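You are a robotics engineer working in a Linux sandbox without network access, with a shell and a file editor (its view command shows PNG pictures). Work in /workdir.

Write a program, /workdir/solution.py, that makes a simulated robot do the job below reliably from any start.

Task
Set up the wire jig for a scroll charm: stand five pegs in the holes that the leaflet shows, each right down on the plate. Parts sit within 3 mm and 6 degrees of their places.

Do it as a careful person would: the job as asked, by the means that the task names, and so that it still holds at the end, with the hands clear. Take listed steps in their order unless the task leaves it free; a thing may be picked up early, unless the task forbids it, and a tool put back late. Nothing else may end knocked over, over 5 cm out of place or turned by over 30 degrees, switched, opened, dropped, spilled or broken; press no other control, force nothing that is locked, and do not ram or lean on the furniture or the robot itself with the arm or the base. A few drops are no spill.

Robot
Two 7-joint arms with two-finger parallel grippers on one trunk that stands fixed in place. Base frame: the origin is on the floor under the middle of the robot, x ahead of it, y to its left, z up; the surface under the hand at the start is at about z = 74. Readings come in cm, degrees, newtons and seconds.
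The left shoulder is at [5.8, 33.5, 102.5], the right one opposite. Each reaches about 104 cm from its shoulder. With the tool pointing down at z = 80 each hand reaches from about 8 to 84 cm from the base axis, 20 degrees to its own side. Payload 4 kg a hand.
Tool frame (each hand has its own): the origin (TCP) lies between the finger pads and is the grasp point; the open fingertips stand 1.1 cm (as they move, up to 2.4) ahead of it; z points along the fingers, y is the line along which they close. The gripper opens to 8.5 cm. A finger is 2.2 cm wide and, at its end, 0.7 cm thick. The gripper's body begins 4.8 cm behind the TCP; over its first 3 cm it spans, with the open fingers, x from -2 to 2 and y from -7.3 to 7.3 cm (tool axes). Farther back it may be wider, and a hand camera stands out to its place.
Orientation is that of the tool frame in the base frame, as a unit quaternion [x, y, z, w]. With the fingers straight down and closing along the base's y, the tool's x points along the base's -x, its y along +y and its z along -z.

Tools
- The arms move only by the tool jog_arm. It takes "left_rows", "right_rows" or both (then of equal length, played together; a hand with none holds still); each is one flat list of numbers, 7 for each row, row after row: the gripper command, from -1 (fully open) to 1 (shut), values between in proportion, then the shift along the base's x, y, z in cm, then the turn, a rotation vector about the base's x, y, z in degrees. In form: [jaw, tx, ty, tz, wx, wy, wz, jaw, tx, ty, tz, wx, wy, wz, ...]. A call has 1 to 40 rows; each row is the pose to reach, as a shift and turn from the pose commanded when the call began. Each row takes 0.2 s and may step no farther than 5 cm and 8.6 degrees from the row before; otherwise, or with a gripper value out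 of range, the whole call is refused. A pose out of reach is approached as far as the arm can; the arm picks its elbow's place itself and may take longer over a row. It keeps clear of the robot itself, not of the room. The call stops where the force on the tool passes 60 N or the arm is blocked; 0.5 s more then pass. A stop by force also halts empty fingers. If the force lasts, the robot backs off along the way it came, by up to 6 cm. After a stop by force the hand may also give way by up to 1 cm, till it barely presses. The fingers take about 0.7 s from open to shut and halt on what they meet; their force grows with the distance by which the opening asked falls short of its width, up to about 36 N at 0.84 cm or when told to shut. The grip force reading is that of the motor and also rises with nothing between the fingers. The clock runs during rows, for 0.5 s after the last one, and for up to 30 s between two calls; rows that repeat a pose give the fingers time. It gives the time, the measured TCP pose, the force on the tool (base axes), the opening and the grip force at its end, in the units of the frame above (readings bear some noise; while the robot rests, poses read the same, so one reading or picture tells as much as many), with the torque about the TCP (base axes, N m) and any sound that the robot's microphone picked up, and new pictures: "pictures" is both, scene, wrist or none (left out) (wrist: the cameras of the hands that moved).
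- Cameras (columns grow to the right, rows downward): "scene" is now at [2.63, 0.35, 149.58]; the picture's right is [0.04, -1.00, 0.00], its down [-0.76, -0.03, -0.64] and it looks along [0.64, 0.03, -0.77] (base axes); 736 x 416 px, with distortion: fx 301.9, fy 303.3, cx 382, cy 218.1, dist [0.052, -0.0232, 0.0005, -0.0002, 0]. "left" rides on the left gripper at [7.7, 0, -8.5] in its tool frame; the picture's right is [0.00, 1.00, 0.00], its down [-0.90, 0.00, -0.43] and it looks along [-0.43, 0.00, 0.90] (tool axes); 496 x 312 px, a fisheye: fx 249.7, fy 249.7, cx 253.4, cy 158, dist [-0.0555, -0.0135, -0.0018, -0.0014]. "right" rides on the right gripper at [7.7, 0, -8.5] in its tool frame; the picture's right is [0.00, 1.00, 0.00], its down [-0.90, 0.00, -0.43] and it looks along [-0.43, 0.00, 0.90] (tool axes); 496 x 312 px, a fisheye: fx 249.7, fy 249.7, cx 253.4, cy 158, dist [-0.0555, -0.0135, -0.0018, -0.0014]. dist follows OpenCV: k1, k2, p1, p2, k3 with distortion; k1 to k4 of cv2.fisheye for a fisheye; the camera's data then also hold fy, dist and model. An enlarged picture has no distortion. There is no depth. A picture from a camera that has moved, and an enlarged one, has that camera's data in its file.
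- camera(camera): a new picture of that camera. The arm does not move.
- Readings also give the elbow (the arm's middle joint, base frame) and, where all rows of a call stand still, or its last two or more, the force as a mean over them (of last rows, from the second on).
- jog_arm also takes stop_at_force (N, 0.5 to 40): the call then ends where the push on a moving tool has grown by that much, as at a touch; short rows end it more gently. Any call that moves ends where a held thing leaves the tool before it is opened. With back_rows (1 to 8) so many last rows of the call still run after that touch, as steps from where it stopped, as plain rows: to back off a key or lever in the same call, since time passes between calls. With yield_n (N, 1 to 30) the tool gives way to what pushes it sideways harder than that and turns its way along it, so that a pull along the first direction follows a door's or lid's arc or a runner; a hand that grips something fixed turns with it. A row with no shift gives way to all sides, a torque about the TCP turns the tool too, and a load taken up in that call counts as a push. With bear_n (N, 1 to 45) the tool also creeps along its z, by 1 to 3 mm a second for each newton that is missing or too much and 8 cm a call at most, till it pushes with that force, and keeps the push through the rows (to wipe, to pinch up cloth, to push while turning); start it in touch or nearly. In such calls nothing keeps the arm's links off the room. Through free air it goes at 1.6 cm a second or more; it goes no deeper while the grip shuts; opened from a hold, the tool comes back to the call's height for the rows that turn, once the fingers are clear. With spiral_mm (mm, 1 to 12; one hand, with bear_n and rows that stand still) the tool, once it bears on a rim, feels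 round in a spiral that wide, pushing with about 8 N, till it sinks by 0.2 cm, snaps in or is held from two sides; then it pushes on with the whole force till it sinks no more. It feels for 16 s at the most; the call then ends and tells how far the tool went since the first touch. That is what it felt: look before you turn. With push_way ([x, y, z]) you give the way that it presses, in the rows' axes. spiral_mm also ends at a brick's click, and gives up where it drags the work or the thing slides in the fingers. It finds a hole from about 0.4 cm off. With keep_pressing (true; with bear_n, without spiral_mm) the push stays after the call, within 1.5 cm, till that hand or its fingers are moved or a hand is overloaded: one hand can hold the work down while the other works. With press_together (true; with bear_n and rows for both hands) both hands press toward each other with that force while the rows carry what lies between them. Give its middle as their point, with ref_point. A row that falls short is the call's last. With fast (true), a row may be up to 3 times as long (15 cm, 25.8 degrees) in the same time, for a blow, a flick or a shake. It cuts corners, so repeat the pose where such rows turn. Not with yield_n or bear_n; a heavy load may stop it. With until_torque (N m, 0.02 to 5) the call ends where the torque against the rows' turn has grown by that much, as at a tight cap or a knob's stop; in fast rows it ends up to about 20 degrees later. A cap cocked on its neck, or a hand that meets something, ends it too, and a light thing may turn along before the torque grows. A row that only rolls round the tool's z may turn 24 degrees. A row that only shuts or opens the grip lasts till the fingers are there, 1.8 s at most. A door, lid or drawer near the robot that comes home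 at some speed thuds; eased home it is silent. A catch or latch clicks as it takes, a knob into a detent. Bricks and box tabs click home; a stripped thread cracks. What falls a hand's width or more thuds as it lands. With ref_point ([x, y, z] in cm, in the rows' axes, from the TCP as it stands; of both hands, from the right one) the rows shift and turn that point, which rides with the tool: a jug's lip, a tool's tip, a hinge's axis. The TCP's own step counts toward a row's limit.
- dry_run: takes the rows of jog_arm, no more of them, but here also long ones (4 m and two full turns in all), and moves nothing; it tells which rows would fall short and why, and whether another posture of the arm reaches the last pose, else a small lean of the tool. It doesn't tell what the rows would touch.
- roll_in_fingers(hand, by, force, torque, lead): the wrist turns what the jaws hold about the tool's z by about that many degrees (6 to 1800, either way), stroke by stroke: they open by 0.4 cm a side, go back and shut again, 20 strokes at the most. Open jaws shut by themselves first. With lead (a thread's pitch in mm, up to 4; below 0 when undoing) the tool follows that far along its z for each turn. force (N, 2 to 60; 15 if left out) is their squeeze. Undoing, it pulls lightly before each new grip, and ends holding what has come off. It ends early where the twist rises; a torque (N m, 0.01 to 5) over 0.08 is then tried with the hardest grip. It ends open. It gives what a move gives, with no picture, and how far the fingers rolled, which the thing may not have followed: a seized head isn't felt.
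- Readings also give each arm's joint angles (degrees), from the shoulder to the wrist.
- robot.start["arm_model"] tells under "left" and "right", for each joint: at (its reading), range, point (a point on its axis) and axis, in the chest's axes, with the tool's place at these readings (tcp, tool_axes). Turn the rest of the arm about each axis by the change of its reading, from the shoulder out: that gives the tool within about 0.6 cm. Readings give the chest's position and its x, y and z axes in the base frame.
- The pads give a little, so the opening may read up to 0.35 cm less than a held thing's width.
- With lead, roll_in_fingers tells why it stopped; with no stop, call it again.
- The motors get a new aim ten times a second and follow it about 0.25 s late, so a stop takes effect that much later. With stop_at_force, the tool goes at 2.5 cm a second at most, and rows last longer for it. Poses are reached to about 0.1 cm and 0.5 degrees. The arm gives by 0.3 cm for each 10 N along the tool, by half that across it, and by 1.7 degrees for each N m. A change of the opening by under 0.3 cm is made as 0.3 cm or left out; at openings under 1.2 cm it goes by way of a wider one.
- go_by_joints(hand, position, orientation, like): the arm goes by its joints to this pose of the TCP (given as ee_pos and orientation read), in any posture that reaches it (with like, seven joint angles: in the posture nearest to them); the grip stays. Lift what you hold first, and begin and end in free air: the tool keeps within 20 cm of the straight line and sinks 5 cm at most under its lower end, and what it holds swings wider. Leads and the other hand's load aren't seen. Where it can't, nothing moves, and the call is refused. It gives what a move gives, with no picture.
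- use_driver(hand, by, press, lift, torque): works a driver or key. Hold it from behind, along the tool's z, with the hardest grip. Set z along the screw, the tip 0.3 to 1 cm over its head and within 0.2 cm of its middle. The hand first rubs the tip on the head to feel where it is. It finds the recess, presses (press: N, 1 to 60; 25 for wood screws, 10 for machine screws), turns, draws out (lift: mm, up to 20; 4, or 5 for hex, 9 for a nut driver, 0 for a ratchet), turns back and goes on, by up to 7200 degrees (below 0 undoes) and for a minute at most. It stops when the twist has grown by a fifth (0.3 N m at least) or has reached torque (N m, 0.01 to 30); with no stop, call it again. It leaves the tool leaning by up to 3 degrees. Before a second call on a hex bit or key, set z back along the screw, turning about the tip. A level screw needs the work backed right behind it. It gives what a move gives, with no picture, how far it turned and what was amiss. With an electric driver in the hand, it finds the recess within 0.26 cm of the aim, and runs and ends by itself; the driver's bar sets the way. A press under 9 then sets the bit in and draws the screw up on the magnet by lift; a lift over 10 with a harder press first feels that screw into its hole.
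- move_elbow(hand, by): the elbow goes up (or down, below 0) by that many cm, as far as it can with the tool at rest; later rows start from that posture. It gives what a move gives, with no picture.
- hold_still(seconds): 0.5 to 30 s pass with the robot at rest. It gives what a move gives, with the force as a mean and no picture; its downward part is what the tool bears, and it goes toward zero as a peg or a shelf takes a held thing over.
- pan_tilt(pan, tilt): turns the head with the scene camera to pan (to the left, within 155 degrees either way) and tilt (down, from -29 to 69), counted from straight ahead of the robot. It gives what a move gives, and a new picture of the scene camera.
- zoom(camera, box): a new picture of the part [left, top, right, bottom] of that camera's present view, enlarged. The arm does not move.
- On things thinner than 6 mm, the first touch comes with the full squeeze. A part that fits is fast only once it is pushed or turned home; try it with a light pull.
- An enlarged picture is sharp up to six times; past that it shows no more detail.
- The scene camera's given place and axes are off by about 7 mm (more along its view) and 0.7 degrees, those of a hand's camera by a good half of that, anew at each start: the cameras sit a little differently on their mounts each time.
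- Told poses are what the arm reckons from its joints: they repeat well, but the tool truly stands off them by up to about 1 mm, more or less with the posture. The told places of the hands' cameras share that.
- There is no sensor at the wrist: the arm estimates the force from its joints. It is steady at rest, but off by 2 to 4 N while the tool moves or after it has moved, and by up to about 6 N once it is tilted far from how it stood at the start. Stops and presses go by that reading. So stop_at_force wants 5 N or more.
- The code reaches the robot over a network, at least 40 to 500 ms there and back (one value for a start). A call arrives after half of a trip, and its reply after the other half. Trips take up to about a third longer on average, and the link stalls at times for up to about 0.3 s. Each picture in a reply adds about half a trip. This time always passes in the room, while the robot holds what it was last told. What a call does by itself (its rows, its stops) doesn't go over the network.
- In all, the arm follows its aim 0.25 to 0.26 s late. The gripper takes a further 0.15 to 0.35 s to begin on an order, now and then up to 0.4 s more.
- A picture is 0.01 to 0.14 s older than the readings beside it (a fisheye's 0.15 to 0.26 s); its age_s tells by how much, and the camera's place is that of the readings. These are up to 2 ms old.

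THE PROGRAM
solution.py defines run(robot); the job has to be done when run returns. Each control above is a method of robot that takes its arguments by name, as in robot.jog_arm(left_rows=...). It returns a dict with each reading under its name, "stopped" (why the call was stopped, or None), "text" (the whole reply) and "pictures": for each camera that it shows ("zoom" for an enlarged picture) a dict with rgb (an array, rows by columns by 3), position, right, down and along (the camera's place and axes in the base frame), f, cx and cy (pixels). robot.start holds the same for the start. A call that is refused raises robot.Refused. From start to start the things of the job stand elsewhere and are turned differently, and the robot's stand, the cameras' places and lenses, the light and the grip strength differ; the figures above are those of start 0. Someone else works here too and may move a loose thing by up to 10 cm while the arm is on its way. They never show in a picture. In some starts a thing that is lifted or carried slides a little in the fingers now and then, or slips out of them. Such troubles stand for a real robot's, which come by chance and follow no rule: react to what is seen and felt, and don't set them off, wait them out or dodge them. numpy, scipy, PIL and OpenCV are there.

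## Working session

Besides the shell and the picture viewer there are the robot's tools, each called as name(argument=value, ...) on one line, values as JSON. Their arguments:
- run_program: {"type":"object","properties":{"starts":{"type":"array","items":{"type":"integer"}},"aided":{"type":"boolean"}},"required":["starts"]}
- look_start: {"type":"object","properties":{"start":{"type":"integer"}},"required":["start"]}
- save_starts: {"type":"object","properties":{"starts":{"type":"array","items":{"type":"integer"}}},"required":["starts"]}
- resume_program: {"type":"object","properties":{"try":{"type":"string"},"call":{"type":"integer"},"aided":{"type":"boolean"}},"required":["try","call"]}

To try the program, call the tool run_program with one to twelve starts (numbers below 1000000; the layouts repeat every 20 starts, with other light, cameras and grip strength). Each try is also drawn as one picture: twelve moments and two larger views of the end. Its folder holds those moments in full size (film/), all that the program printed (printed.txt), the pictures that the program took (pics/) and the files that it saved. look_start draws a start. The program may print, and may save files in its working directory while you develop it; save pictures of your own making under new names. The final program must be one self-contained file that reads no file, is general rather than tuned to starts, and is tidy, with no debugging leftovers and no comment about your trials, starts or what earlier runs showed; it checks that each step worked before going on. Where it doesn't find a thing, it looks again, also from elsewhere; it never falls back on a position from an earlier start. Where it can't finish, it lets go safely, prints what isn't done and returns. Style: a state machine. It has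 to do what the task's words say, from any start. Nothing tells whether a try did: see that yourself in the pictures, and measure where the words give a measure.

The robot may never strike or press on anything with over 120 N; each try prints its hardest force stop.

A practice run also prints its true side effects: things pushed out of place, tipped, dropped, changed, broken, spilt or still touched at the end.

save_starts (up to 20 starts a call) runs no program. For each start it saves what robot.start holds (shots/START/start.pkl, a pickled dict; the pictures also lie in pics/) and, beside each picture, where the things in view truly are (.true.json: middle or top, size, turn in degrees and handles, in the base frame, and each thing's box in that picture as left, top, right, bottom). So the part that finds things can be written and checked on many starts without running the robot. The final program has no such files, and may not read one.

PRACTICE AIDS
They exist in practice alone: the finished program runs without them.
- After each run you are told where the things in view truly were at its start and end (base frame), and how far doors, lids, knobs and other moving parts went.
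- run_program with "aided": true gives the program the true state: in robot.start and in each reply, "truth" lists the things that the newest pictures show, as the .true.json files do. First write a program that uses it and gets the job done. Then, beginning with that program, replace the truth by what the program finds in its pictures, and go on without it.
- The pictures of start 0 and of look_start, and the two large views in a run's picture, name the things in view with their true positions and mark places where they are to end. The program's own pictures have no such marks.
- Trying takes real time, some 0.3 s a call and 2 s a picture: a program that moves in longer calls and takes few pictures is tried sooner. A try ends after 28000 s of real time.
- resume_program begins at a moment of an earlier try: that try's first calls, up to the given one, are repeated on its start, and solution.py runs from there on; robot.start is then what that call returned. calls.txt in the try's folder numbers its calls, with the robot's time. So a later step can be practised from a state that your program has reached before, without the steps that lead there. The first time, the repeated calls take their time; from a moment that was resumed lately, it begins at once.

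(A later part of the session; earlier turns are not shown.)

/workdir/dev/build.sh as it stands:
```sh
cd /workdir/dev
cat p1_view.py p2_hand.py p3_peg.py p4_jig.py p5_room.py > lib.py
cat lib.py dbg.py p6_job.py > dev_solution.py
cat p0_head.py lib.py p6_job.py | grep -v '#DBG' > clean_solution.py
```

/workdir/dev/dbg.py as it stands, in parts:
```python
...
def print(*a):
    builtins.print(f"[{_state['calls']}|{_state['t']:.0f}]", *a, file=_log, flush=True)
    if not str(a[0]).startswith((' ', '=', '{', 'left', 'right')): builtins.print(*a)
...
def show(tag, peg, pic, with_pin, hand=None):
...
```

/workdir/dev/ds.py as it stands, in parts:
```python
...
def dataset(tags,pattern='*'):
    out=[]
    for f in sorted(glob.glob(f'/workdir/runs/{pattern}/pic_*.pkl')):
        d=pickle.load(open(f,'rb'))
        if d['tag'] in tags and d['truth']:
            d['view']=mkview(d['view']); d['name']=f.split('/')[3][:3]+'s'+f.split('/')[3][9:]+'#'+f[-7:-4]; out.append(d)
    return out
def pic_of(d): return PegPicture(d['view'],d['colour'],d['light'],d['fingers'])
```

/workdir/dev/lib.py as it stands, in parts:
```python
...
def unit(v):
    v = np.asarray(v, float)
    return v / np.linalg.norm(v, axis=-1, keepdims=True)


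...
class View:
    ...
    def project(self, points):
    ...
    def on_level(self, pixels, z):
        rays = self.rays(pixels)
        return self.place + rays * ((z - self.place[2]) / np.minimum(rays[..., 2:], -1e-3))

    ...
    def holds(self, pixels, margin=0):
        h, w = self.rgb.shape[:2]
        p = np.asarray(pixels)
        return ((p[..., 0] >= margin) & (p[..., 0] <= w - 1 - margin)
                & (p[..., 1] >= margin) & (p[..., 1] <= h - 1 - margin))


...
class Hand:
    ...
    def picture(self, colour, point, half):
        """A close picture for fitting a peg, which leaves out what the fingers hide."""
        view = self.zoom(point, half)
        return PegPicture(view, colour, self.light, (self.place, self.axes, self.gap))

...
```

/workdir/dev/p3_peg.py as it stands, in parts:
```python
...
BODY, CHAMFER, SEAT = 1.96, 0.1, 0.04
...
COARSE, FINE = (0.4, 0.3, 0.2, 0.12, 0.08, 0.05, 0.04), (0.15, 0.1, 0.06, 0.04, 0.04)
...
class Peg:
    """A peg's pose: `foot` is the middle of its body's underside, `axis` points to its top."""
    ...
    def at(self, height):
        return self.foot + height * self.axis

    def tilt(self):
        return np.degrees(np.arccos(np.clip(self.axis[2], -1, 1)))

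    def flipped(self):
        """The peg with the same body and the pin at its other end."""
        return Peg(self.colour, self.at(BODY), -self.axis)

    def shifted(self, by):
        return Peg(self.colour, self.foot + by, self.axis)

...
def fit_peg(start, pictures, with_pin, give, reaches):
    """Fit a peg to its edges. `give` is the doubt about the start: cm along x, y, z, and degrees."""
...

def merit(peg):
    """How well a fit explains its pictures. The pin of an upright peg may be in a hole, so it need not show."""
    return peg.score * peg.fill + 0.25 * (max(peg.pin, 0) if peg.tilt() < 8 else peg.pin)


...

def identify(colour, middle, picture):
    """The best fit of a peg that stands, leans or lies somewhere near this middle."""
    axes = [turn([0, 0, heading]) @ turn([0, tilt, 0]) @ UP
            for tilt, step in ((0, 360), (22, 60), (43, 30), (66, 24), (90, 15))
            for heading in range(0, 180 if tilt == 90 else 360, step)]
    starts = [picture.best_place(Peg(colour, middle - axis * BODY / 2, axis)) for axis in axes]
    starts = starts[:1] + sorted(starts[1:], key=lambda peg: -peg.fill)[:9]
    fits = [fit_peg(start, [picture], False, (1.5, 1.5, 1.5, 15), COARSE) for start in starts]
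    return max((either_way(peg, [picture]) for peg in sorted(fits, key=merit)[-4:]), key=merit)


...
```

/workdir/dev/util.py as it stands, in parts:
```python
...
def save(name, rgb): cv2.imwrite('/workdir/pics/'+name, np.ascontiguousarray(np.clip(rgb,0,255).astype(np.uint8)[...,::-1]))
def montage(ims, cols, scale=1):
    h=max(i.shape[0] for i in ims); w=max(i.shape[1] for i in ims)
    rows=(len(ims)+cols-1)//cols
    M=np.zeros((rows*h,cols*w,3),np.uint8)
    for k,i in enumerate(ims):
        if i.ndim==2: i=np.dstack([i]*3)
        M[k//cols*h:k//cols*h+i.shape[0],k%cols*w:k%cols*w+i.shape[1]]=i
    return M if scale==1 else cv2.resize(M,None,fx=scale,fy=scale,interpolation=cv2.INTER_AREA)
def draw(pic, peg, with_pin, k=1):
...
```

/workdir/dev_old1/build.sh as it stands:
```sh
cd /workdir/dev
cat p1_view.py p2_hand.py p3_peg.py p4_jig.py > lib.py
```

```bash
cd /workdir/dev; cat p4_jig.py p5_room.py
```

```text
PITCH, HOLE_RADIUS, PLATE_TOP = 2.2, 0.25, TABLE + 2.4
PLATE_HALF, BASE_HALF, PLATE_THICKNESS = (6.8, 6.8), (7.4, 9.5), 1.2


class Jig:
    """The plate: the middle of its top, and the heading in which its rows count up."""

    def __init__(self, middle, heading):
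        self.middle, self.heading = np.array(middle, float), heading

    def holes(self, nodes=NODES):
        n = (np.asarray(nodes, float) - GRID // 2) * PITCH
        local = np.stack([n[..., 1], -n[..., 0], 0 * n[..., 0]], -1)
        return self.middle + local @ turn([0, 0, self.heading]).T

    def boxes(self):
        """The plate and the base under it: middle, heading, half sizes and top."""
        return [(self.middle[:2], self.heading, np.array(half), self.middle[2] - down)
                for half, down in ((PLATE_HALF, 0.0), (BASE_HALF, PLATE_THICKNESS))]

    def dots(self, view):
        return dark_dots(view.rgb, HOLE_RADIUS * view.scale(self.middle))

    def whole_grid(self, view):
        """Numbers and pixels of the holes, in a picture that shows the grid from side to side."""
        dots = self.dots(view)
        if len(dots) == 0:
            return None
        flat = view.on_level(dots, self.middle[2])[:, :2]
        for fit in lattices(flat, 14):
            shift = warp(fit, NODES[12]) - self.middle[:2]
            miss, index = cKDTree(flat).query(self.holes()[:, :2] + shift)
            seen = miss < 0.6
            if seen.sum() >= 14:
                return np.nonzero(seen)[0], dots[index[seen]]
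        return None

    def offset_in(self, view):
        """By how much a close picture shows the plate off its known place, or None."""
        dots, holes = self.dots(view), self.holes()
        if len(dots) < 3:
            return None
        offset = np.zeros(3)
        for slack in (0.35, 0.1, 0.04):
            miss, index = cKDTree(dots).query(view.project(holes + offset))
            seen = miss < slack * view.scale(self.middle)
            if seen.sum() < 3:
                return None
            offset = least_squares(lambda d: np.append(view.project(holes[seen] + d) - dots[index[seen]], d * 3),
                                   offset, loss="soft_l1", f_scale=0.4).x
        return offset


def find_jig(view):
    """The real plate in a picture: a level, square grid with the right pitch."""
    radius = HOLE_RADIUS * view.scale(view.on_level(np.array(view.rgb.shape[1::-1]) / 2, TABLE))
    for fit in marked_lattices(view.rgb, (0.9 * radius, 0.65 * radius), 16):
        holes = view.on_level(warp(fit, NODES), PLATE_TOP).reshape(GRID, GRID, 3)
        rows = (holes[-1] - holes[0]).mean(0) / (GRID - 1)
        columns = (holes[:, -1] - holes[:, 0]).mean(0) / (GRID - 1)
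        if np.linalg.norm(rows + np.cross(columns, UP)) < 0.2 and abs(np.linalg.norm(rows) - PITCH) < 0.15:
            return Jig(holes.mean((0, 1)), heading_of(rows))
    return None


def calibrate(sights, jig, jig_known=False):
    """The camera's mount and the plate's place that explain all sights of the holes; the error in pixels."""
    start = np.array([0, 0, 0, 0, 0, 0, *jig.middle[:2], PLATE_TOP, jig.heading])
    firmness = [1] * 6 + [300] * 4 if jig_known else [7] * 6 + [0, 0, 300, 0]

    def misses(x):
        holes = Jig(x[6:9], x[9]).holes()
        out = []
        for view, numbers, pixels in sights:
            view.remount(x[:6])
            out.append((view.project(holes[numbers]) - pixels).ravel())
        return np.concatenate(out + [(x - start) * firmness])

    fit = least_squares(misses, start)
    return fit.x[:6], Jig(fit.x[6:9], fit.x[9]), float(np.sqrt(np.mean(fit.fun[:-10]**2)))


def drawing_spots(view, light, distance):
    """Pixels round which small patches of the pegs' colours crowd, the most crowded first."""
    smooth = cv2.GaussianBlur(view.rgb.astype(np.float32), (0, 0), 0.8)
    cm = view.fx / distance
    patches = np.array([middle for colour in KIT if colour != "black"
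                        for middle, area in blobs(likeness(smooth, colour, light) > 0.5)
                        if 0.2 * cm**2 < area < 7 * cm**2]).reshape(-1, 2)
    spots = []
    while len(patches) >= 3:
        near = np.linalg.norm(patches[:, None] - patches, axis=2) < 5.5 * cm
        crowd = near[near.sum(1).argmax()]
        if crowd.sum() < 3:
            break
        spots.append((patches[crowd].min(0) + patches[crowd].max(0)) / 2)
        patches = patches[~crowd]
    return spots


def sheet_patches(view, fit, light, low, high):
    """Solid patches of each peg colour on a part of the leaflet: (colour, middle, size), in hole pitches."""
    step = 0.04
    grid = np.stack(np.meshgrid(np.arange(low[0], high[0], step), np.arange(low[1], high[1], step)), -1)
    flat = cv2.GaussianBlur(sample(view.rgb, warp(fit, grid)), (0, 0), 1.0)
    patches = []
    for colour in KIT:
        mask = cv2.morphologyEx((likeness(flat, colour, light) > 0.4).astype(np.uint8), cv2.MORPH_OPEN, disc(4.4))
        count, _, stats, middles = cv2.connectedComponentsWithStats(mask)
        for i in range(1, count):
            if stats[i, 4] > 0.6 * stats[i, 2] * stats[i, 3]:
                patches.append((colour, np.array(low) + step * middles[i], step * stats[i, 2:4]))
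    return patches


def read_top_view(view, fit, light):
    """{colour: (column, row)} if this grid is the leaflet's view from above, where pegs are discs on holes."""
    pattern = {}
    for colour, middle, size in sheet_patches(view, fit, light, (-0.8, -0.8), (GRID - 0.2, GRID - 0.2)):
        node = np.round(middle)
        if np.abs(middle - node).max() < 0.12 and np.abs(size - KIT[colour][0] / PITCH).max() < 0.25:
            pattern[colour] = (int(node[0]), int(node[1]))
    return pattern if len(set(pattern.values())) == len(pattern) == PEG_COUNT else None


def read_steps(view, fit, light, pattern):
    """The pegs in the order of the row of part icons that heads the leaflet's steps, or None."""
    icons = [(colour, middle) for colour, middle, size in sheet_patches(view, fit, light, (-18, 7), (10, 17))
             if colour in pattern and 1.0 < size[1] < 1.9 and 0.4 < size[0] < 1.6]
    for _, (_, level) in sorted(icons, key=lambda icon: -icon[1][1]):
        row = [(middle[0], colour) for colour, middle in icons if abs(middle[1] - level) < 0.4]
        order = [colour for x, colour in sorted(row)]
        if sorted(order) == sorted(pattern):
            return order
    return None


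def read_leaflet(camera, point):
    """The hole of each peg, in the order of the leaflet's steps, and whether that order could be read."""
    wide = camera.zoom(point, 42)
    distance = np.linalg.norm(point - wide.place)
    for pixel in sorted(drawing_spots(wide, camera.light, distance), key=lambda p: wide.rays(p)[2])[:4]:
        close = camera.zoom(wide.place + distance * wide.rays(pixel), 20)
        for fit in marked_lattices(close.rgb, np.array([0.15, 0.21]) * close.fx / distance, 15):
            pattern = read_top_view(close, fit, camera.light)
            if pattern:
                whole = cv2.findHomography(NODES, wide.project(close.place + close.rays(warp(fit, NODES))))[0]
                order = read_steps(wide, whole, camera.light, pattern)
                return {colour: pattern[colour] for colour in order or pattern}, bool(order)
    return {}, False


def wooden_blocks(view, light, jig):
    """The blocks that hold the pegs, as boxes: middle, heading, half sizes and top."""
    step, top = 0.25, TABLE + 1.8
    x, y = np.meshgrid(np.arange(49, 88, step), np.arange(-55, 55, step))
    wood = box_distance(np.dstack([x, y, 0 * x]), jig.boxes()[1]) > 0.4
    for z in (TABLE, top):
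        hue, sat, value = hsv_of(sample(view.rgb, view.project(np.dstack([x, y, z + 0 * x]))), light)
        wood &= (np.abs(hue - 31) < 11) & (sat > 0.36) & (value > 0.45)
    wood = cv2.morphologyEx(wood.astype(np.uint8), cv2.MORPH_OPEN, disc(1))
    count, labels = cv2.connectedComponents(cv2.morphologyEx(wood, cv2.MORPH_CLOSE, disc(6)))
    boxes = []
    for i in range(1, count):
        middle, size, heading = cv2.minAreaRect(np.stack([x[labels == i], y[labels == i]], 1).astype(np.float32))
        if min(size) > 3.5:
            boxes.append((np.array(middle), heading, np.array(size) / 2 + step, top))
    return boxes


def box_distance(points, box):
    middle, heading, half, top = box
    local = np.abs((points[..., :2] - middle) @ turn([0, 0, heading])[:2, :2]) - half
    return outside(np.concatenate([local, points[..., 2:] - top], -1))


def outside(excess):
    """Signed distance to a solid, from how far a point lies beyond each of its faces."""
    return np.linalg.norm(np.maximum(excess, 0), axis=-1) + np.minimum(excess.max(-1), 0)


class Room:
    """What stands on the table: the jig, the blocks and upright pegs."""

    def __init__(self, jig, blocks, pegs):
        self.boxes, self.pegs = blocks + jig.boxes(), pegs

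    def clearance(self, points):
        gaps = [points[:, 2] - TABLE] + [box_distance(points, box) for box in self.boxes]
        for peg in self.pegs:
            aside = np.linalg.norm(points[:, :2] - peg.foot[:2], axis=1) - peg.radius - 0.1
            gaps.append(outside(np.stack([aside, points[:, 2] - peg.foot[2] - BODY], 1)))
        return float(np.min(gaps))


LEAN = 25.0  # The lean of the tool at which it best holds an upright peg.
LEAN_RANGE, SETTING_RANGE = (-60, 37), (12, 38)
SPARE_GAP = 1.6


def upright_lean(grip):
    """The lean of the tool at which the peg with this pose in the tool frame is upright."""
    return float(np.degrees(np.arctan2(-grip.axis[0], -grip.axis[2])))


def finger_room(grip):
    """How far the fingertips stay above the underside of a peg that they hold across."""
    corners = np.array([[x, 0, fingertip(2 * grip.radius)] for x in (-1.1, 1.1)])
    return float(((corners - grip.foot) @ grip.axis).min())


def can_set(grip):
    """Whether a peg held like this can go straight into the jig."""
    return (abs(grip.axis[1]) < 0.2 and SETTING_RANGE[0] <= upright_lean(grip) <= SETTING_RANGE[1]
            and finger_room(grip) > -0.4)


class Grasp:
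    """A way to take a peg: `spare` is the play of the open fingers, `aside` shifts them along their width."""

    def __init__(self, peg, yaw, lean, spare=SPARE_GAP, aside=0.0):
        self.attitude, self.axes = (yaw, lean), tool_axes(yaw, lean)
        self.spare, self.aside = spare, turn([0, 0, yaw]) @ [aside, 0, 0]
        grip = peg.into(np.zeros(3), self.axes)
        self.endwise = abs(grip.axis[1]) > 0.7
        self.width, self.middle = (BODY + PIN, (BODY - PIN) / 2) if self.endwise else (2 * peg.radius, BODY / 2)
        self.direct = not self.endwise and SETTING_RANGE[0] + 2 <= upright_lean(grip) <= SETTING_RANGE[1] - 2

    def place_for(self, peg, room):
        """The TCP's place for the deepest hold that the things round the peg allow, or None."""
        tip = fingertip(self.width)
        place = peg.at(self.middle) - self.axes @ [0, 0, tip - 1] + self.aside
        if self.direct:
            wanted = 0.33 if peg.tilt() < 60 else 0.0
            place = place + peg.axis * max(wanted - finger_room(peg.into(place, self.axes)), 0)
        points = hand_points(self.width, self.spare) @ self.axes.T
        line = peg.at(np.arange(0.05, BODY - CHAMFER, 0.1)[:, None])
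        while True:
            local = (line - place) @ self.axes
            if np.sum((np.abs(local[:, 0]) < 1.0) & (local[:, 2] < tip - 0.2)) < 4:
                return None
            lack = 0.15 - room.clearance(points + place)
            if lack <= 0:
                return place
            place = place + max(lack, 0.04) * UP


def grasps(peg):
    """Ways to take a peg, the best first: those from which it can go straight into the jig, then any."""
    if peg.tilt() < 8:
        ways = [(yaw, lean) for lean in (LEAN, 16) for yaw in sorted(range(-90, 91, 15), key=abs)]
    elif peg.tilt() > 170:
        ways = [(yaw, lean) for lean in (-55, 35, -30, 0) for yaw in range(-180, 180, 30)]
    else:
        top = heading_of(peg.axis)
        ways = [(top, lean - peg.tilt()) for lean in (LEAN, 30, 35, 18)]
        ways += [(top + 180, lean + peg.tilt()) for lean in (LEAN, 15)]
        sides = (0, 180, 90, -90) if abs(peg.tilt() - 90) < 12 else (0, 180)
        ways += [(top + side, lean) for lean in (0, 15, -15, 30, -30, -45, -58) for side in sides]
    fits = [(SPARE_GAP, 0)] + [(0.7, aside) for aside in (0, 0.4, -0.4, 0.8, -0.8, 1.2, -1.2)]
    found = [Grasp(peg, yaw, lean, *fit) for fit in fits for yaw, lean in ways
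             if LEAN_RANGE[0] <= lean <= LEAN_RANGE[1]]
    return sorted(found, key=lambda grasp: not grasp.direct)


def resting_poses(grip, width, side, room):
    """Tool poses that lay a held peg on bare table, first those from which it can be taken directly."""
    lean = min(range(LEAN_RANGE[0], LEAN_RANGE[1] + 1),
               key=lambda lean: abs((tool_axes(0, lean) @ grip.axis)[2]) + 0.002 * abs(lean))
    spots = [np.array([x, y * side, TABLE]) for y in (6, 14, 22, 0, 30, 38) for x in (56, 59, 63, 68)]
    spots = [spot for spot in spots if min(box_distance(spot, box) for box in room.boxes) > 3.5]
    for top in side * np.array([140, 115, 165, 90, 45, 0, -45, -90]):
        axes = tool_axes(top - heading_of(tool_axes(0, lean) @ grip.axis), lean)
        peg, points = grip.out_of(np.zeros(3), axes), hand_points(width, SPARE_GAP) @ axes.T
        for spot in spots:
            place = spot - [*peg.at(BODY / 2)[:2], min(peg.lowest(), points[:, 2].min() - 0.1)]
            lying = Peg(grip.colour, spot + grip.radius * UP, turn([0, 0, top]) @ [1, 0, 0])
            if room.clearance(points + place) > 0.05 and Grasp(lying, top, -55).place_for(lying, room) is not None:
                yield place, axes
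```

```bash
cd /workdir/dev; cat p6_job.py; cat dbg.py drop.py ds.py t15.py fits.py res.py ev.sh
```

```text
WORK_AREA, BEHIND = np.array([66.0, 0.0, TABLE]), np.array([88.0, 0.0, TABLE + 11])
HEAD_POSES = ((0, 45), (0, 36), (14, 42), (-14, 42))
ATTEMPTS, MISSES = 9, 4
RELEASE_GAP = 1.0


class Job:
    """The state machine: each state is a method that returns the next one."""

    def __init__(self, robot):
        self.robot = robot
        self.head = Head(robot)
        self.hands = [Hand(robot, "left"), Hand(robot, "right")]
        self.hand = self.hands[0]
        self.holes = {}
        self.standing = set()
        self.attempts = dict.fromkeys(KIT, 0)
        self.last_seen = {}
        self.room = None

    def take(self, hand):
        """Work with this hand, the other one standing aside."""
        for other in self.hands:
            if other is not hand:
                other.park()
        self.hand = hand or self.hand
        return hand

    def outlooks(self, point, lean):
        """Cameras that look at a point, one after the other: the head in several poses, then the hands."""
        self.take(None)
        for pan, tilt in HEAD_POSES:
            self.head.aim(pan, tilt)
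            yield self.head
        for hand in self.hands:
            self.take(hand).face(point, -10 * hand.side, lean, 45)
            hand.light = table_light(hand.look())
            yield hand

    def hole(self, colour):
        return self.hand.jig.holes(self.holes[colour])

    # States

    def locate_jig(self):
        for camera in self.outlooks(WORK_AREA, 15):
            for half in (45, 30):
                self.jig = find_jig(camera.zoom(WORK_AREA, half))
                if self.jig:
                    return self.read_leaflet
        print("The jig was not found.")
        return self.finish

    def read_leaflet(self):
        for camera in self.outlooks(BEHIND, 40):
            holes, ordered = read_leaflet(camera, BEHIND)
            self.holes = holes or self.holes
            if ordered:
                break
        print(self.holes, ordered)  #DBG
        if not self.holes:
            print("The leaflet could not be read.")
        return self.calibrate if self.holes else self.finish

    def calibrate(self):
        """See the holes from several sides, which tells where each camera sits and where the plate is."""
        for hand in self.hands:
            self.take(hand)
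            sights = []
            for yaw, lean, distance in ((25, 20, 24), (0, 5, 24), (-30, 20, 24), (0, 33, 20),
                                        (12, 12, 28), (-15, 25, 28), (0, 18, 20)):
                hand.face(self.jig.middle, -yaw * hand.side, lean, distance)
                if not sights:
                    hand.light = table_light(hand.look())
                view = hand.zoom(self.jig.middle, 7.5)
                grid = self.jig.whole_grid(view)
                sights += [(view, *grid)] if grid else []
                if len(sights) >= 4:
                    mount, jig, error = calibrate(sights, self.jig)
                    print(hand.name, len(sights), mount, jig.middle, f'{jig.heading:.2f} {error:.2f}')  #DBG
                    if error < 2:
                        hand.mount, hand.jig, self.jig = mount, jig, jig
                        break
            if not hand.jig:
                print(f"The {hand.name} hand's camera does not make out the jig's holes.")
                return self.finish
        self.take(None)
        self.head.aim(*HEAD_POSES[0])
        view = self.head.zoom(self.jig.middle, 25)
        grid = self.jig.whole_grid(view)
        if grid:
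            self.head.mount = calibrate([(view, *grid)], self.jig, jig_known=True)[0]
        return self.next_peg

    def next_peg(self):
        to_do = [c for c in self.holes if c not in self.standing and self.attempts[c] < ATTEMPTS]
        if not to_do:
            return self.finish
        self.colour = to_do[0]
        self.attempts[self.colour] += 1
        print('==', self.colour, self.attempts[self.colour])  #DBG
        return self.survey

    def survey(self):
        """See with the head where the blocks and the other pegs stand, and where this peg may be."""
        self.take(None)
        view, light = self.head.zoom(WORK_AREA, 45), self.head.light
        blocks = wooden_blocks(view, light, self.jig)

        def off_blocks(spot):
            return min([box_distance(spot - 2 * UP, box) for box in blocks], default=np.inf)

        pegs = [Peg(colour, self.hole(colour)) for colour in self.standing]
        for colour in set(KIT) - self.standing - {self.colour}:
            spots = peg_spots(view, colour, light, TABLE + 2.8)
            pegs += [Peg(colour, spot - UP) for spot in spots if off_blocks(spot) < 1]
        self.room = Room(self.jig, blocks, pegs)
        last = self.last_seen.get(self.colour)
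        spots = peg_spots(view, self.colour, light, TABLE + 2)
        spots.sort(key=off_blocks if last is None else lambda spot: np.linalg.norm(spot - last))
        print('   blocks', [b[0].round(1).tolist() for b in blocks], 'spots', [s[:2].round(1).tolist() for s in spots])  #DBG
        self.places = spots[:3] + [last] * (last is not None)
        self.places += [np.array([x, y, TABLE + 1]) for y in (0, 16, -16, 32, -32) for x in (57, 72)]
        return self.search

    def search(self):
        """Look for the peg with a hand's camera, at the likeliest places first, then all over the table."""
        if not self.places:
            print(f"The {self.colour} peg is not to be seen.")
            self.attempts[self.colour] += ATTEMPTS // 3
            return self.next_peg
        place = self.places.pop(0)
        place = np.array([min(place[0], 80), *place[1:]])
        hand = self.take(self.hands[int(place[1] < 0)])
        hand.face(place, 0, 15, 22)
        spots = peg_spots(hand.look(), self.colour, hand.light, TABLE + 2)
        for spot in sorted(spots, key=lambda spot: np.linalg.norm(spot - place))[:3]:
            if np.linalg.norm(spot - place) > 14:
                break
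            picture = hand.picture(self.colour, spot, 3.8)
            peg = identify(self.colour, spot, picture)
            show('seen', peg, picture, peg.tilt() > 8)  #DBG
            if credible(peg) and TABLE - 0.8 < peg.lowest() < self.jig.middle[2] + BODY + 0.8:
                self.peg, self.pictures = peg, [picture]
                self.last_seen[self.colour] = peg.at(BODY / 2)
                return self.approach
        return self.search

    def approach(self):
        """Choose a grasp that is free and in reach, and bring the open fingers over the peg."""
        hands = sorted(self.hands, key=lambda hand: hand is not self.hand)
        too_far = set()
        for grasp in grasps(self.peg):
            place = None if grasp.attitude in too_far else grasp.place_for(self.peg, self.room)
            if place is None:
                continue
            hand = next((hand for hand in hands if hand.reaches(place, grasp.axes)), None)
            if hand:
                print(f'   grasp {hand.name} yaw {wrap(grasp.attitude[0]):.0f} lean {grasp.attitude[1]:.0f} direct {grasp.direct} endwise {grasp.endwise} spare {grasp.spare}', grasp.aside, place)  #DBG
                self.grasp = grasp
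                self.take(hand).jaw = 1 - (grasp.width + grasp.spare) / 4.25
                return self.descend if hand.travel(place + 3.5 * UP, grasp.axes) else self.back_off
            too_far.add(grasp.attitude)
        print(f"The {self.colour} peg lies where neither hand can take it.")
        self.attempts[self.colour] += ATTEMPTS // 3
        return self.next_peg

    def descend(self):
        """Check from close by that the peg is still there, and lower the fingers round it."""
        hand, with_pin = self.hand, self.peg.tilt() > 8
        picture = hand.picture(self.colour, self.peg.at(0.8), 3.2)
        near = best_fit([self.peg], picture, with_pin, (1, 1, 1, 8), COARSE)
        show('near', near, picture, with_pin)  #DBG
        if not credible(near) or np.linalg.norm(near.foot - self.peg.foot) > 1:
            return self.back_off
        self.peg = fit_peg(near, self.pictures + [picture], with_pin, (1, 1, 1, 8), COARSE[2:])
        place = self.grasp.place_for(self.peg, self.room)
        if place is None:
            return self.back_off
        if not hand.move(place, self.grasp.axes, step=0.5, stop_at_force=8):
            if hand.place[2] > place[2] + 0.4:
                return self.back_off
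            hand.rise(0.15)
        return self.close

    def close(self):
        hand, with_pin = self.hand, self.peg.tilt() > 8
        picture = hand.picture(self.colour, self.peg.at(0.8), 2.8)
        peg = best_fit([self.peg], picture, with_pin, (0.3, 0.3, 0.3, 5), COARSE[2:])
        show('between', peg, picture, with_pin, hand)  #DBG
        if not credible(peg):
            return self.back_off
        hand.set_gap(0)
        if not -0.5 < hand.gap - self.grasp.width < 0.2:
            hand.set_gap(self.grasp.width + self.grasp.spare)
            return self.back_off
        hand.grip = peg.into(hand.place, hand.axes)
        hand.grip.foot[1] -= hand.grip.at(self.grasp.middle)[1]
        return self.lift

    def lift(self):
        self.hand.rise(1.5, step=0.6)
        if not self.holding():
            return self.lost
        self.hand.go_high()
        self.misses = 0
        return self.carry if self.track() else self.lost

    def holding(self):
        return self.hand.gap > self.grasp.width - 0.6

    def track(self):
        """Measure how the peg sits in the fingers now; False if it has left them."""
        hand = self.hand
        if not self.holding():
            return False
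        picture = hand.picture(self.colour, hand.held().at(0.7), 2.7)
        held, give = hand.held(), (0.5, 0.5, 0.5, 10)
        peg = best_fit([held], picture, True, give, FINE)
        if peg.score < 0.5 or np.linalg.norm(peg.at(-PIN) - held.at(-PIN)) > 0.08:
            print(f'   multi-start: score {peg.score:.2f} moved', peg.at(-PIN) - held.at(-PIN))  #DBG
            slid = [Peg(self.colour, held.at(BODY / 2) + hand.axes @ [x, 0, z] - axis * BODY / 2, axis)
                    for axis in (turn(hand.axes[:, 1] * angle) @ held.axis for angle in (0, -25, 25))
                    for x, z in ((0, 0), (0, 0.5), (0.5, 0.3), (-0.5, 0.3))]
            peg = max(peg, best_fit(slid, picture, True, (1, 1, 1, 20), COARSE), key=merit)
        if not credible(peg):
            peg = max(peg, identify(self.colour, held.at(BODY / 2), picture), key=merit)
        show('held', peg, picture, True, hand)  #DBG
        if credible(peg):
            hand.grip = peg.into(hand.place, hand.axes)
        if peg.score > 0.5 and not self.grasp.endwise:
            hand.recentre(np.clip(hand.grip.at(BODY / 2)[1], -0.2, 0.2))
        self.last_seen[self.colour] = hand.held().at(BODY / 2)
        return True

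    def carry(self):
        """Bring the peg upright over its hole, by a yaw at which the fingers keep clear of the other pegs."""
        hand, hole = self.hand, self.hole(self.colour)
        if not can_set(hand.grip):
            return self.lay_down
        points = hand_points(self.grasp.width, RELEASE_GAP)
        room = Room(hand.jig, [], self.room.pegs)
        for margin in (0.3, 0.1):
            for yaw in sorted(range(-90, 91, 15), key=abs):
                axes = tool_axes(yaw, upright_lean(hand.grip))
                place = hole - axes @ hand.grip.foot
                raised = points @ axes.T + place + max(0.35 - finger_room(hand.grip), 0) * UP
                if room.clearance(raised) > margin and hand.reaches(place, axes):
                    print(f'   set yaw {yaw} lean {upright_lean(hand.grip):.0f} room {finger_room(hand.grip):.2f} clear {room.clearance(raised):.2f}')  #DBG
                    hand.travel(np.array([*place[:2], max(HIGH, place[2] + PIN + BODY + 0.5)]), axes)
                    return self.align if self.track() else self.lost
        return self.lay_down

    def align(self):
        """Bring the pin's tip just over the hole, measuring both with the same camera.

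        The arm ignores tiny steps, so each correction goes together with a change of height."""
        hand, hole = self.hand, self.hole(self.colour)
        for hover in (0.3, 0.65, 0.3, 0.65, 0.3):
            if hand.held().tilt() > 4 or not can_set(hand.grip):
                hand.go_high()
                self.misses += 1
                return self.carry if self.misses < MISSES else self.lay_down
            hand.move(hand.place + hole + hover * UP - hand.held().at(-PIN), step=1.0)
            offset = hand.jig.offset_in(hand.zoom(self.hole(self.colour), 6))
            self.target = hole = hole if offset is None else self.hole(self.colour) + offset
            if not self.track():
                return self.lost
            miss = hole - hand.held().at(-PIN)
            print('   offset', offset, 'miss', miss)  #DBG
            if np.linalg.norm(miss[:2]) < 0.07:
                break
        return self.insert

    def insert(self):
        """Lower the peg until it touches."""
        hand = self.hand
        x, y, _ = self.target - hand.held().at(-PIN)
        depth = hand.held().foot[2] - self.target[2] + 0.3
        hand.jog([[hand.jaw, x, y, -down, 0, 0, 0] for down in np.linspace(0.15, depth, 12)], stop_at_force=7)
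        if not self.track():
            return self.lost
        return self.release if self.inserted() else self.feel

    def inserted(self):
        off = self.hand.held().foot - self.target
        print('   INSERT', off)  #DBG
        return off[2] < 0.6 and np.linalg.norm(off[:2]) < 0.4

    def feel(self):
        """The pin stands on the plate: feel round for the hole, or else rise and aim anew."""
        hand = self.hand
        if np.linalg.norm((hand.held().at(-PIN) - self.target)[:2]) < 0.35:
            hand.jog([[hand.jaw, 0, 0, 0, 0, 0, 0]] * 2, bear_n=8, spiral_mm=4, push_way=[0, 0, -1])
            if not self.track():
                return self.lost
            if self.inserted():
                return self.release
        self.misses += 1
        hand.go_high()
        if not self.track():
            return self.lost
        return self.carry if self.misses < MISSES else self.lay_down

    def release(self):
        self.let_go(RELEASE_GAP)
        self.standing.add(self.colour)
        return self.inspect

    def let_go(self, spare):
        self.last_seen[self.colour] = self.hand.held().at(BODY / 2)
        self.hand.set_gap(self.grasp.width + spare)
        self.hand.grip = None
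        self.hand.go_high()

    def inspect(self):
        """Check that every peg that has been set stands in its hole, down on the plate."""
        hand = self.hand
        hand.face(hand.jig.middle, 0, 15, 22)
        plate = hand.zoom(hand.jig.middle, 7.5)
        offset = hand.jig.offset_in(plate)
        for colour in [colour for colour in self.holes if colour in self.standing]:
            hole = self.hole(colour) + (0 if offset is None else offset)
            if not (seated(colour, hole, PegPicture(plate, colour, hand.light, (hand.place, hand.axes, hand.gap)))
                    or seated(colour, hole, hand.picture(colour, hole + UP, 3))):
                self.standing.remove(colour)
                self.last_seen[colour] = hole
        return self.next_peg

    def lay_down(self):
        """Lay the peg on bare table, from where it can be taken with a better grip."""
        hand = self.hand
        hand.go_high()
        for place, axes in resting_poses(hand.grip, self.grasp.width, hand.side, self.room):
            if hand.reaches(place, axes):
                print('   lay down', place, hand.yaw_of(axes), np.degrees(np.arctan2(-axes[2, 0], -axes[2, 2])))  #DBG
                hand.travel(place + 1.5 * UP, axes)
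                if not self.holding():
                    return self.lost
                hand.move(place - 0.15 * UP, step=0.3, stop_at_force=6)
                break
        self.let_go(SPARE_GAP)
        return self.next_peg

    def lost(self):
        print('   LOST', self.hand.held().foot)  #DBG
        self.last_seen[self.colour] = self.hand.held().at(BODY / 2)
        self.hand.grip = None
        self.hand.go_high()
        return self.next_peg

    def back_off(self):
        print('   BACK OFF')  #DBG
        self.hand.go_high()
        return self.next_peg

    def finish(self):
        self.take(None)
        missing = [colour for colour in self.holes if colour not in self.standing]
        if missing or not self.holes:
            print("Not done: pegs not standing in the jig:", ", ".join(missing) or "all five")
        else:
            print("All five pegs stand in their holes.")


def run(robot):
    robot = Spy(robot)  #DBG
    state = Job(robot).locate_jig
    while state:
        state = state()


import builtins, time, pickle
np.set_printoptions(precision=2, suppress=True, linewidth=200)
_n = [0]
_log = open('log.txt', 'w')
_state = {'t': 0, 'calls': 0, 'truth': {}}
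def print(*a):
    builtins.print(f"[{_state['calls']}|{_state['t']:.0f}]", *a, file=_log, flush=True)
    if not str(a[0]).startswith((' ', '=', '{', 'left', 'right')): builtins.print(*a)
class Spy:
    def __init__(self, robot):
        self.r = robot; self.start = robot.start; self.Refused = robot.Refused
        self.see(robot.start)
    def see(self, reply):
        _state['t'] = reply.get('t', _state['t'])
        tr = reply.get('truth') or []
        if isinstance(tr, dict): tr = tr.get('things', [])
        for t in tr:
            if 'centre' not in t: continue
            key = t['name'] + ('L' if 'block' in t['name'] and t['centre'][1] > 0 else '')
            old = _state['truth'].get(key)
            if old and 'peg' in key and 'jig' not in key and np.abs(np.subtract(old['centre'], t['centre'])).max() > 0.25:
                print('   TRUTH moved', key, old['centre'], t['centre'], old['yaw'], t['yaw'])
            _state['truth'][key] = t
        if reply.get('sound'): print('   SOUND', reply['sound'])
        return reply
    def __getattr__(self, name):
        f = getattr(self.r, name)
        def call(**k):
            _state['calls'] += 1
            return self.see(f(**k))
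        return call
def show(tag, peg, pic, with_pin, hand=None):
    _n[0] += 1
    extra = ''
    if hand:
        ax = peg.axis @ hand.axes
        extra = f' | hand {(peg.foot - hand.place) @ hand.axes} lean {np.degrees(np.arctan2(-ax[0], -ax[2])):.1f} gap {hand.gap}'
    t = _state['truth'].get(peg.colour + ' jig peg')
    if t: extra += f" | err {peg.at((BODY - PIN) / 2) - t['centre']} tilt {t['tilt']}"
    print(f'   #{_n[0]} {tag} {peg.colour} {peg.foot} tilt {peg.tilt():.0f} hd {heading_of(peg.axis):.0f} s {peg.score:.2f} f {peg.fill:.2f} p {peg.pin:.2f}{extra}')
    im = (255 * (pic.view.rgb / 255.) ** 0.7).astype(np.uint8)
    m = pic.match(peg, with_pin, 0.05)
    if m is not None:
        for p, o, w in zip(m[2], m[3], m[4]):
            cv2.circle(im, tuple(int(round(v * 16)) for v in p), 20, (0, 255, 0) if abs(o) < 1.2 and w > 0.2 else (255, 0, 255), -1, cv2.LINE_AA, 4)
    cv2.putText(im, f'{_n[0]} {tag}', (4, 22), 0, 0.8, (255, 255, 0), 2)
    cv2.imwrite(f'fit_{_n[0]:03d}.jpg', im[..., ::-1])
    if tag != 'held' or _state.get('last') != 'held' or peg.score < 0.45: dump(tag, peg.colour, pic, guess=peg.at(BODY / 2), fit=(peg.foot, peg.axis))
    _state['last'] = tag
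def dump(tag, colour, pic, **more):
    d = dict(tag=tag, colour=colour, view=pic.view.__dict__, light=pic.light, fingers=pic.fingers, truth=_state['truth'].get(colour + ' jig peg'), **more)
    pickle.dump(d, open(f'pic_{_n[0]:03d}.pkl', 'wb'))


_carry = Job.carry
_rng = None
_dropped = set()
def carry(self):
    global _rng
    if _rng is None: _rng = np.random.default_rng(int(abs(self.robot.start['left_ee_pos'][0] * 1e4 + self.hands[0].mount[0] * 1e5)))
    if self.colour in _dropped or not can_set(self.hand.grip): return _carry(self)
    _dropped.add(self.colour)
    hand = self.hand
    to = (self.hole(self.colour) - hand.held().foot) * [1, 1, 0]
    n = int(np.linalg.norm(to) / 3) + 3
    k = _rng.integers(0, n)
    rows = [[hand.jaw if i < k else -0.3, *(to * min(i + 1, k + 3, n - 1) / (n - 1)), 0, 0, 0] for i in range(k + 5)]
    hand.jog(rows); hand.jaw = -0.3
    print('   TEST DROP', hand.place)
    return self.lost
Job.carry = carry
import pickle
from lib import *
from util import *
def mkview(d):
    v=View.__new__(View); v.__dict__.update(d); return v
def dataset(tags,pattern='*'):
    out=[]
    for f in sorted(glob.glob(f'/workdir/runs/{pattern}/pic_*.pkl')):
        d=pickle.load(open(f,'rb'))
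        if d['tag'] in tags and d['truth']:
            d['view']=mkview(d['view']); d['name']=f.split('/')[3][:3]+'s'+f.split('/')[3][9:]+'#'+f[-7:-4]; out.append(d)
    return out
def pic_of(d): return PegPicture(d['view'],d['colour'],d['light'],d['fingers'])
from ds import *
import sys,time
np.set_printoptions(precision=2,suppress=True)
D=dataset(('extra','seen'))
bad=[];ims=[];t0=time.time();n=0;marg=[]
for d in D:
    c=np.array(d['truth']['centre']); pic=pic_of(d); v=pic.view
    if not v.holds(v.project(c),60): continue
    n+=1
    g=d['guess'] if d['tag']=='extra' else v.on_level([248,248],76)
    peg=identify(d['colour'],g,pic)
    e=peg.at(0.45)-c; ray=unit(c-v.place); perp=np.linalg.norm(e-(e@ray)*ray)
    fl=fit_peg(peg.flipped(),[pic],True,(0.3,0.3,0.3,4),FINE)
    ok=perp<0.35 and abs(peg.tilt()-d['truth']['tilt'])<12
    marg.append((ok,merit(peg),merit(peg)-merit(fl),e@ray,peg.score,peg.fill))
    if not ok or merit(peg)-merit(fl)<0.02:
        print('BAD' if not ok else 'close',d['name'],d['tag'],d['colour'],f"tilt {peg.tilt():.0f}/{d['truth']['tilt']} perp {perp:.2f} ray {e@ray:.2f} s {peg.score:.2f} f {peg.fill:.2f} p {peg.pin:.2f} | flip s {fl.score:.2f} p {fl.pin:.2f}")
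        if not ok: ims.append(draw(pic,peg,True))
m=np.array(marg); ok=m[:,0]>0
print(n,ok.sum(),'t',(time.time()-t0)/n,'\n merit',np.percentile(m[ok,1],[0,5,50]),'flip margin',np.percentile(m[ok,2],[0,5,50]),'ray',np.percentile(np.abs(m[ok,3]),[50,90,100]),'score',np.percentile(m[ok,4],[0,5]),'fill',np.percentile(m[ok,5],[0,5]))
if ims: save('m.png',montage(ims[:10],5,0.55))
import sys
from util import *
ims=[];run=None
for a in sys.argv[1:]:
    if '_' in a: run=a
    else: ims.append(cv2.imread(f'/workdir/runs/{run}/fit_{int(a):03d}.jpg')[...,::-1])
n=len(ims)
save('m.png',montage(ims,min(n,3 if n<=6 else 4),0.9 if n<=3 else 0.7 if n<=6 else 0.6))
import sys,json,glob,re
for d in sys.argv[1:]:
    t=open(f'/workdir/runs/{d}/log.txt').read()
    seq=re.findall(r'== (\w+) (\d+)',t); mx={}
    for c,n in seq: mx[c]=int(n)
    print(d,mx,'slips',t.count('held thing left'),'lost',t.count('LOST'),'back',t.count('BACK'),'lay',t.count('lay down'),'miss',sum(float(re.findall(r'-?\d+\.\d*',l.split('INSERT')[1])[2])>0.6 for l in t.splitlines() if 'INSERT' in l),'|',t.splitlines()[-1][:80])
for d in "$@"; do echo "--- $d"; grep -E 'LOST|BACK|TRUTH|SOUND|lay down|stop |==.* [2-9]|Not done|neither|not to be|grasp .*lean [^2]|posture|Trace|Error' /workdir/runs/$d/log.txt | grep -v 'as much as was asked\|the force on the tool changed' | sed 's/  */ /g; s/stopped in row.*held thing.*/SLIP/' | cut -c1-${W:-110}; done
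```

```bash
cd /workdir/dev; python3 - <<'E'
s=open('p3_peg.py').read()
old=s[s.index('def merit(peg):'):s.index('def identify(')]
new='''def pin_evidence(peg):
    """The pin of an upright peg may be in a hole, so it need not show."""
    return max(peg.pin, 0) if peg.tilt() < 8 else peg.pin


def merit(peg):
    """How well a fit explains its pictures."""
    return peg.score * peg.fill + 0.25 * pin_evidence(peg)


def credible(peg):
    return peg.score > 0.22 and peg.fill > 0.4


def either_way(peg, pictures):
    """The fit with the pin at the end where the pictures show it."""
    fits = [fit_peg(start, pictures, True, (0.3, 0.3, 0.3, 4), FINE) for start in (peg, peg.flipped())]
    best = max(fits, key=pin_evidence)
    best.score = max(fit.score for fit in fits)
    return best


'''
s=s.replace(old,new)
open('p3_peg.py','w').write(s)
E
cat > t15.py <<'E'
from ds import *
import sys,time
np.set_printoptions(precision=2,suppress=True)
D=dataset(('extra','seen'),sys.argv[1] if len(sys.argv)>1 else '*')
bad=[];ims=[];t0=time.time();n=0;marg=[]
for d in D:
    c=np.array(d['truth']['centre']); pic=pic_of(d); v=pic.view
    if not v.holds(v.project(c),60): continue
    n+=1
    g=d['guess'] if d['tag']=='extra' else v.on_level([248,248],76)
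    peg=identify(d['colour'],g,pic)
    e=peg.at(0.45)-c; ray=unit(c-v.place); perp=np.linalg.norm(e-(e@ray)*ray)
    fl=fit_peg(peg.flipped(),[pic],True,(0.3,0.3,0.3,4),FINE)
    ok=perp<0.35 and abs(peg.tilt()-d['truth']['tilt'])<12
    pm=pin_evidence(peg)-pin_evidence(fl)
    marg.append((ok,merit(peg),pm,e@ray,peg.score,peg.fill))
    if (not ok or pm<0.04) and len(bad)<25:
        bad.append(1)
        print('BAD' if not ok else 'close',d['name'],d['tag'],d['colour'],f"tilt {peg.tilt():.0f}/{d['truth']['tilt']} perp {perp:.2f} ray {e@ray:.2f} s {peg.score:.2f} f {peg.fill:.2f} p {peg.pin:.2f} | flip p {fl.pin:.2f}")
        if not ok: ims.append(draw(pic,peg,True))
m=np.array(marg); ok=m[:,0]>0
print(n,ok.sum(),'t',(time.time()-t0)/n,'\n merit',np.percentile(m[ok,1],[0,5,50]),'flip margin',np.percentile(m[ok,2],[0,5,50]),'ray',np.percentile(np.abs(m[ok,3]),[50,90,100]),'score',np.percentile(m[ok,4],[0,5]),'fill',np.percentile(m[ok,5],[0,5]))
if ims: save('m.png',montage(ims[:10],5,0.55))
E
bash build.sh; time python3 t15.py
```

```text
BAD 016s12#012 extra red tilt 121/90 perp 0.21 ray 0.16 s 0.32 f 0.95 p -0.04 | flip p -0.14
BAD 016s12#014 extra red tilt 136/90 perp 0.22 ray 0.35 s 0.34 f 0.96 p -0.10 | flip p -0.11
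123 121 t 0.35839847239052375 
 merit [0.34 0.41 0.57] flip margin [0.04 0.14 0.2 ] ray [0.09 0.39 0.8 ] score [0.36 0.42] fill [0.76 0.81]
real	0m44.545s
user	0m44.373s
sys	0m0.141s
```

View /workdir/pics/m.png

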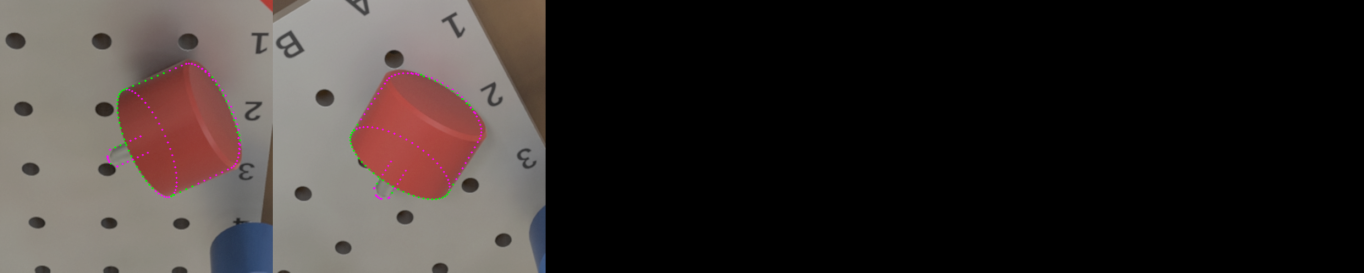

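```bash
cd /workdir/dev; python3 - <<'E'
s=open('p3_peg.py').read()
s=s.replace('''    def shifted(self, by):
''','''    def mirrored(self, eye):
        """The other pose that has nearly the same outline as seen from here."""
        middle = self.at(BODY / 2)
        sight = unit(middle - eye)
        axis = self.axis - 2 * (self.axis @ sight) * sight
        return Peg(self.colour, middle - axis * BODY / 2, axis)

    def shifted(self, by):
''')
s=s.replace('''    return max((either_way(peg, [picture]) for peg in sorted(fits, key=merit)[-4:]), key=merit)
''','''    fits.sort(key=merit)
    twins = [fit_peg(fit.mirrored(picture.view.place), [picture], False, (1.5, 1.5, 1.5, 15), COARSE)
             for fit in fits[-2:]]
    return max((either_way(peg, [picture]) for peg in fits[-4:] + twins), key=merit)
''')
open('p3_peg.py','w').write(s)
E
bash build.sh; time python3 t15.py; ls /workdir/runs | sed 's/_.*//' | uniq -c | tail -5
```

```text
123 123 t 0.4465753198639164 
 merit [0.34 0.41 0.57] flip margin [0.04 0.14 0.22] ray [0.09 0.39 0.8 ] score [0.36 0.42] fill [0.76 0.81]
      1 012
      1 013
      4 014
      5 015
      6 016
real	0m55.350s
user	0m55.114s
sys	0m0.140s
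```

```bash
cd /workdir/dev; python3 - <<'E'
from ds import *
import collections
D=dataset(('extra','seen','near','between','held'))
print(collections.Counter((d['tag']) for d in D))
print(sorted(collections.Counter((d['colour'],int(round(d['truth']['tilt']/15)*15)) for d in D if d['tag'] in('extra','seen')).items()))
E
cat collect.py; cat util.py | head -40
```

```text
Counter({'extra': 78, 'seen': 45, 'near': 41, 'between': 34, 'held': 33})
[(('black', 0), 5), (('black', 90), 45), (('blue', 0), 16), (('green', 0), 11), (('green', 90), 9), (('red', 0), 14), (('red', 30), 3), (('red', 90), 3), (('yellow', 0), 5), (('yellow', 90), 12)]


_rng = None
_count = {}
def carry(self):
    global _rng
    if _rng is None: _rng = np.random.default_rng(int(abs(self.robot.start['left_ee_pos'][0] * 1e4 + self.hands[0].mount[0] * 1e5)))
    hand, c = self.hand, self.colour
    to = np.array([_rng.uniform(62, 75), _rng.uniform(-4, 15) * hand.side, 0]) - hand.held().foot * [1, 1, 0]
    hand.travel(hand.place + to, tool_axes(0, 25))
    hand.jog([[hand.jaw, 0, 0, 0, 0, 0, 0]] + [[-0.5, *(_rng.normal(0, 0.5, 2) * k), 0, 0, 0, 0] for k in (1, 2, 2)]); hand.jaw = -0.5
    hand.grip = None
    self.robot.hold_still(seconds=3)
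    hand.face(hand.place - 7 * UP, 0, 15, 30); hand.look()
    t = np.array(_state['truth'][c + ' jig peg']['centre'])
    if t[2] > 70 and 50 < t[0] < 80:
        for yaw, lean, dist in ((0, 15, 22), (-25, 15, 22), (30, 5, 20)):
            aim = t + [*_rng.normal(0, 1.5, 2), 0]
            hand.face(aim, yaw * hand.side, lean, dist)
            wide = hand.look()
            t = np.array(_state['truth'][c + ' jig peg']['centre'])
            guess = wide.on_level(wide.project(t + [*_rng.normal(0, 0.5, 2), 0]), TABLE + 2)
            pic = hand.picture(c, guess, 3.8); _n[0] += 1
            dump('extra', c, pic, guess=guess, wide=wide.__dict__)
    _count[c] = _count.get(c, 0) + 1
    self.last_seen[c] = t
    if _count[c] >= (3 if c == 'black' else 1): self.attempts[c] = 99
    return self.next_peg
Job.carry = carry
import json, cv2, numpy as np, glob
def load(path):
    path=path[:-4] if path.endswith('.png') else path
    d=json.load(open(path+'.json')); d['rgb']=cv2.imread(path+'.png')[...,::-1].copy()
    return d
def save(name, rgb): cv2.imwrite('/workdir/pics/'+name, np.ascontiguousarray(np.clip(rgb,0,255).astype(np.uint8)[...,::-1]))
def montage(ims, cols, scale=1):
    h=max(i.shape[0] for i in ims); w=max(i.shape[1] for i in ims)
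    rows=(len(ims)+cols-1)//cols
    M=np.zeros((rows*h,cols*w,3),np.uint8)
    for k,i in enumerate(ims):
        if i.ndim==2: i=np.dstack([i]*3)
        M[k//cols*h:k//cols*h+i.shape[0],k%cols*w:k%cols*w+i.shape[1]]=i
    return M if scale==1 else cv2.resize(M,None,fx=scale,fy=scale,interpolation=cv2.INTER_AREA)
def draw(pic, peg, with_pin, k=1):
    im=cv2.resize(pic.view.rgb,None,fx=k,fy=k,interpolation=cv2.INTER_CUBIC) if k!=1 else pic.view.rgb.copy()
    im=(255*(im/255.)**0.7).astype(np.uint8)
    m=pic.match(peg,with_pin,0.05)
    if m is not None:
        for p,o,w,kind in zip(m[2],m[3],m[4],m[5]):
            good=abs(o)<1.2 and w>0.2
            cv2.circle(im,tuple(int(round(v*16)) for v in (p+0.5)*k-0.5),20,(0,255,0) if good else (255,0,255),-1,cv2.LINE_AA,4)
    return im
```

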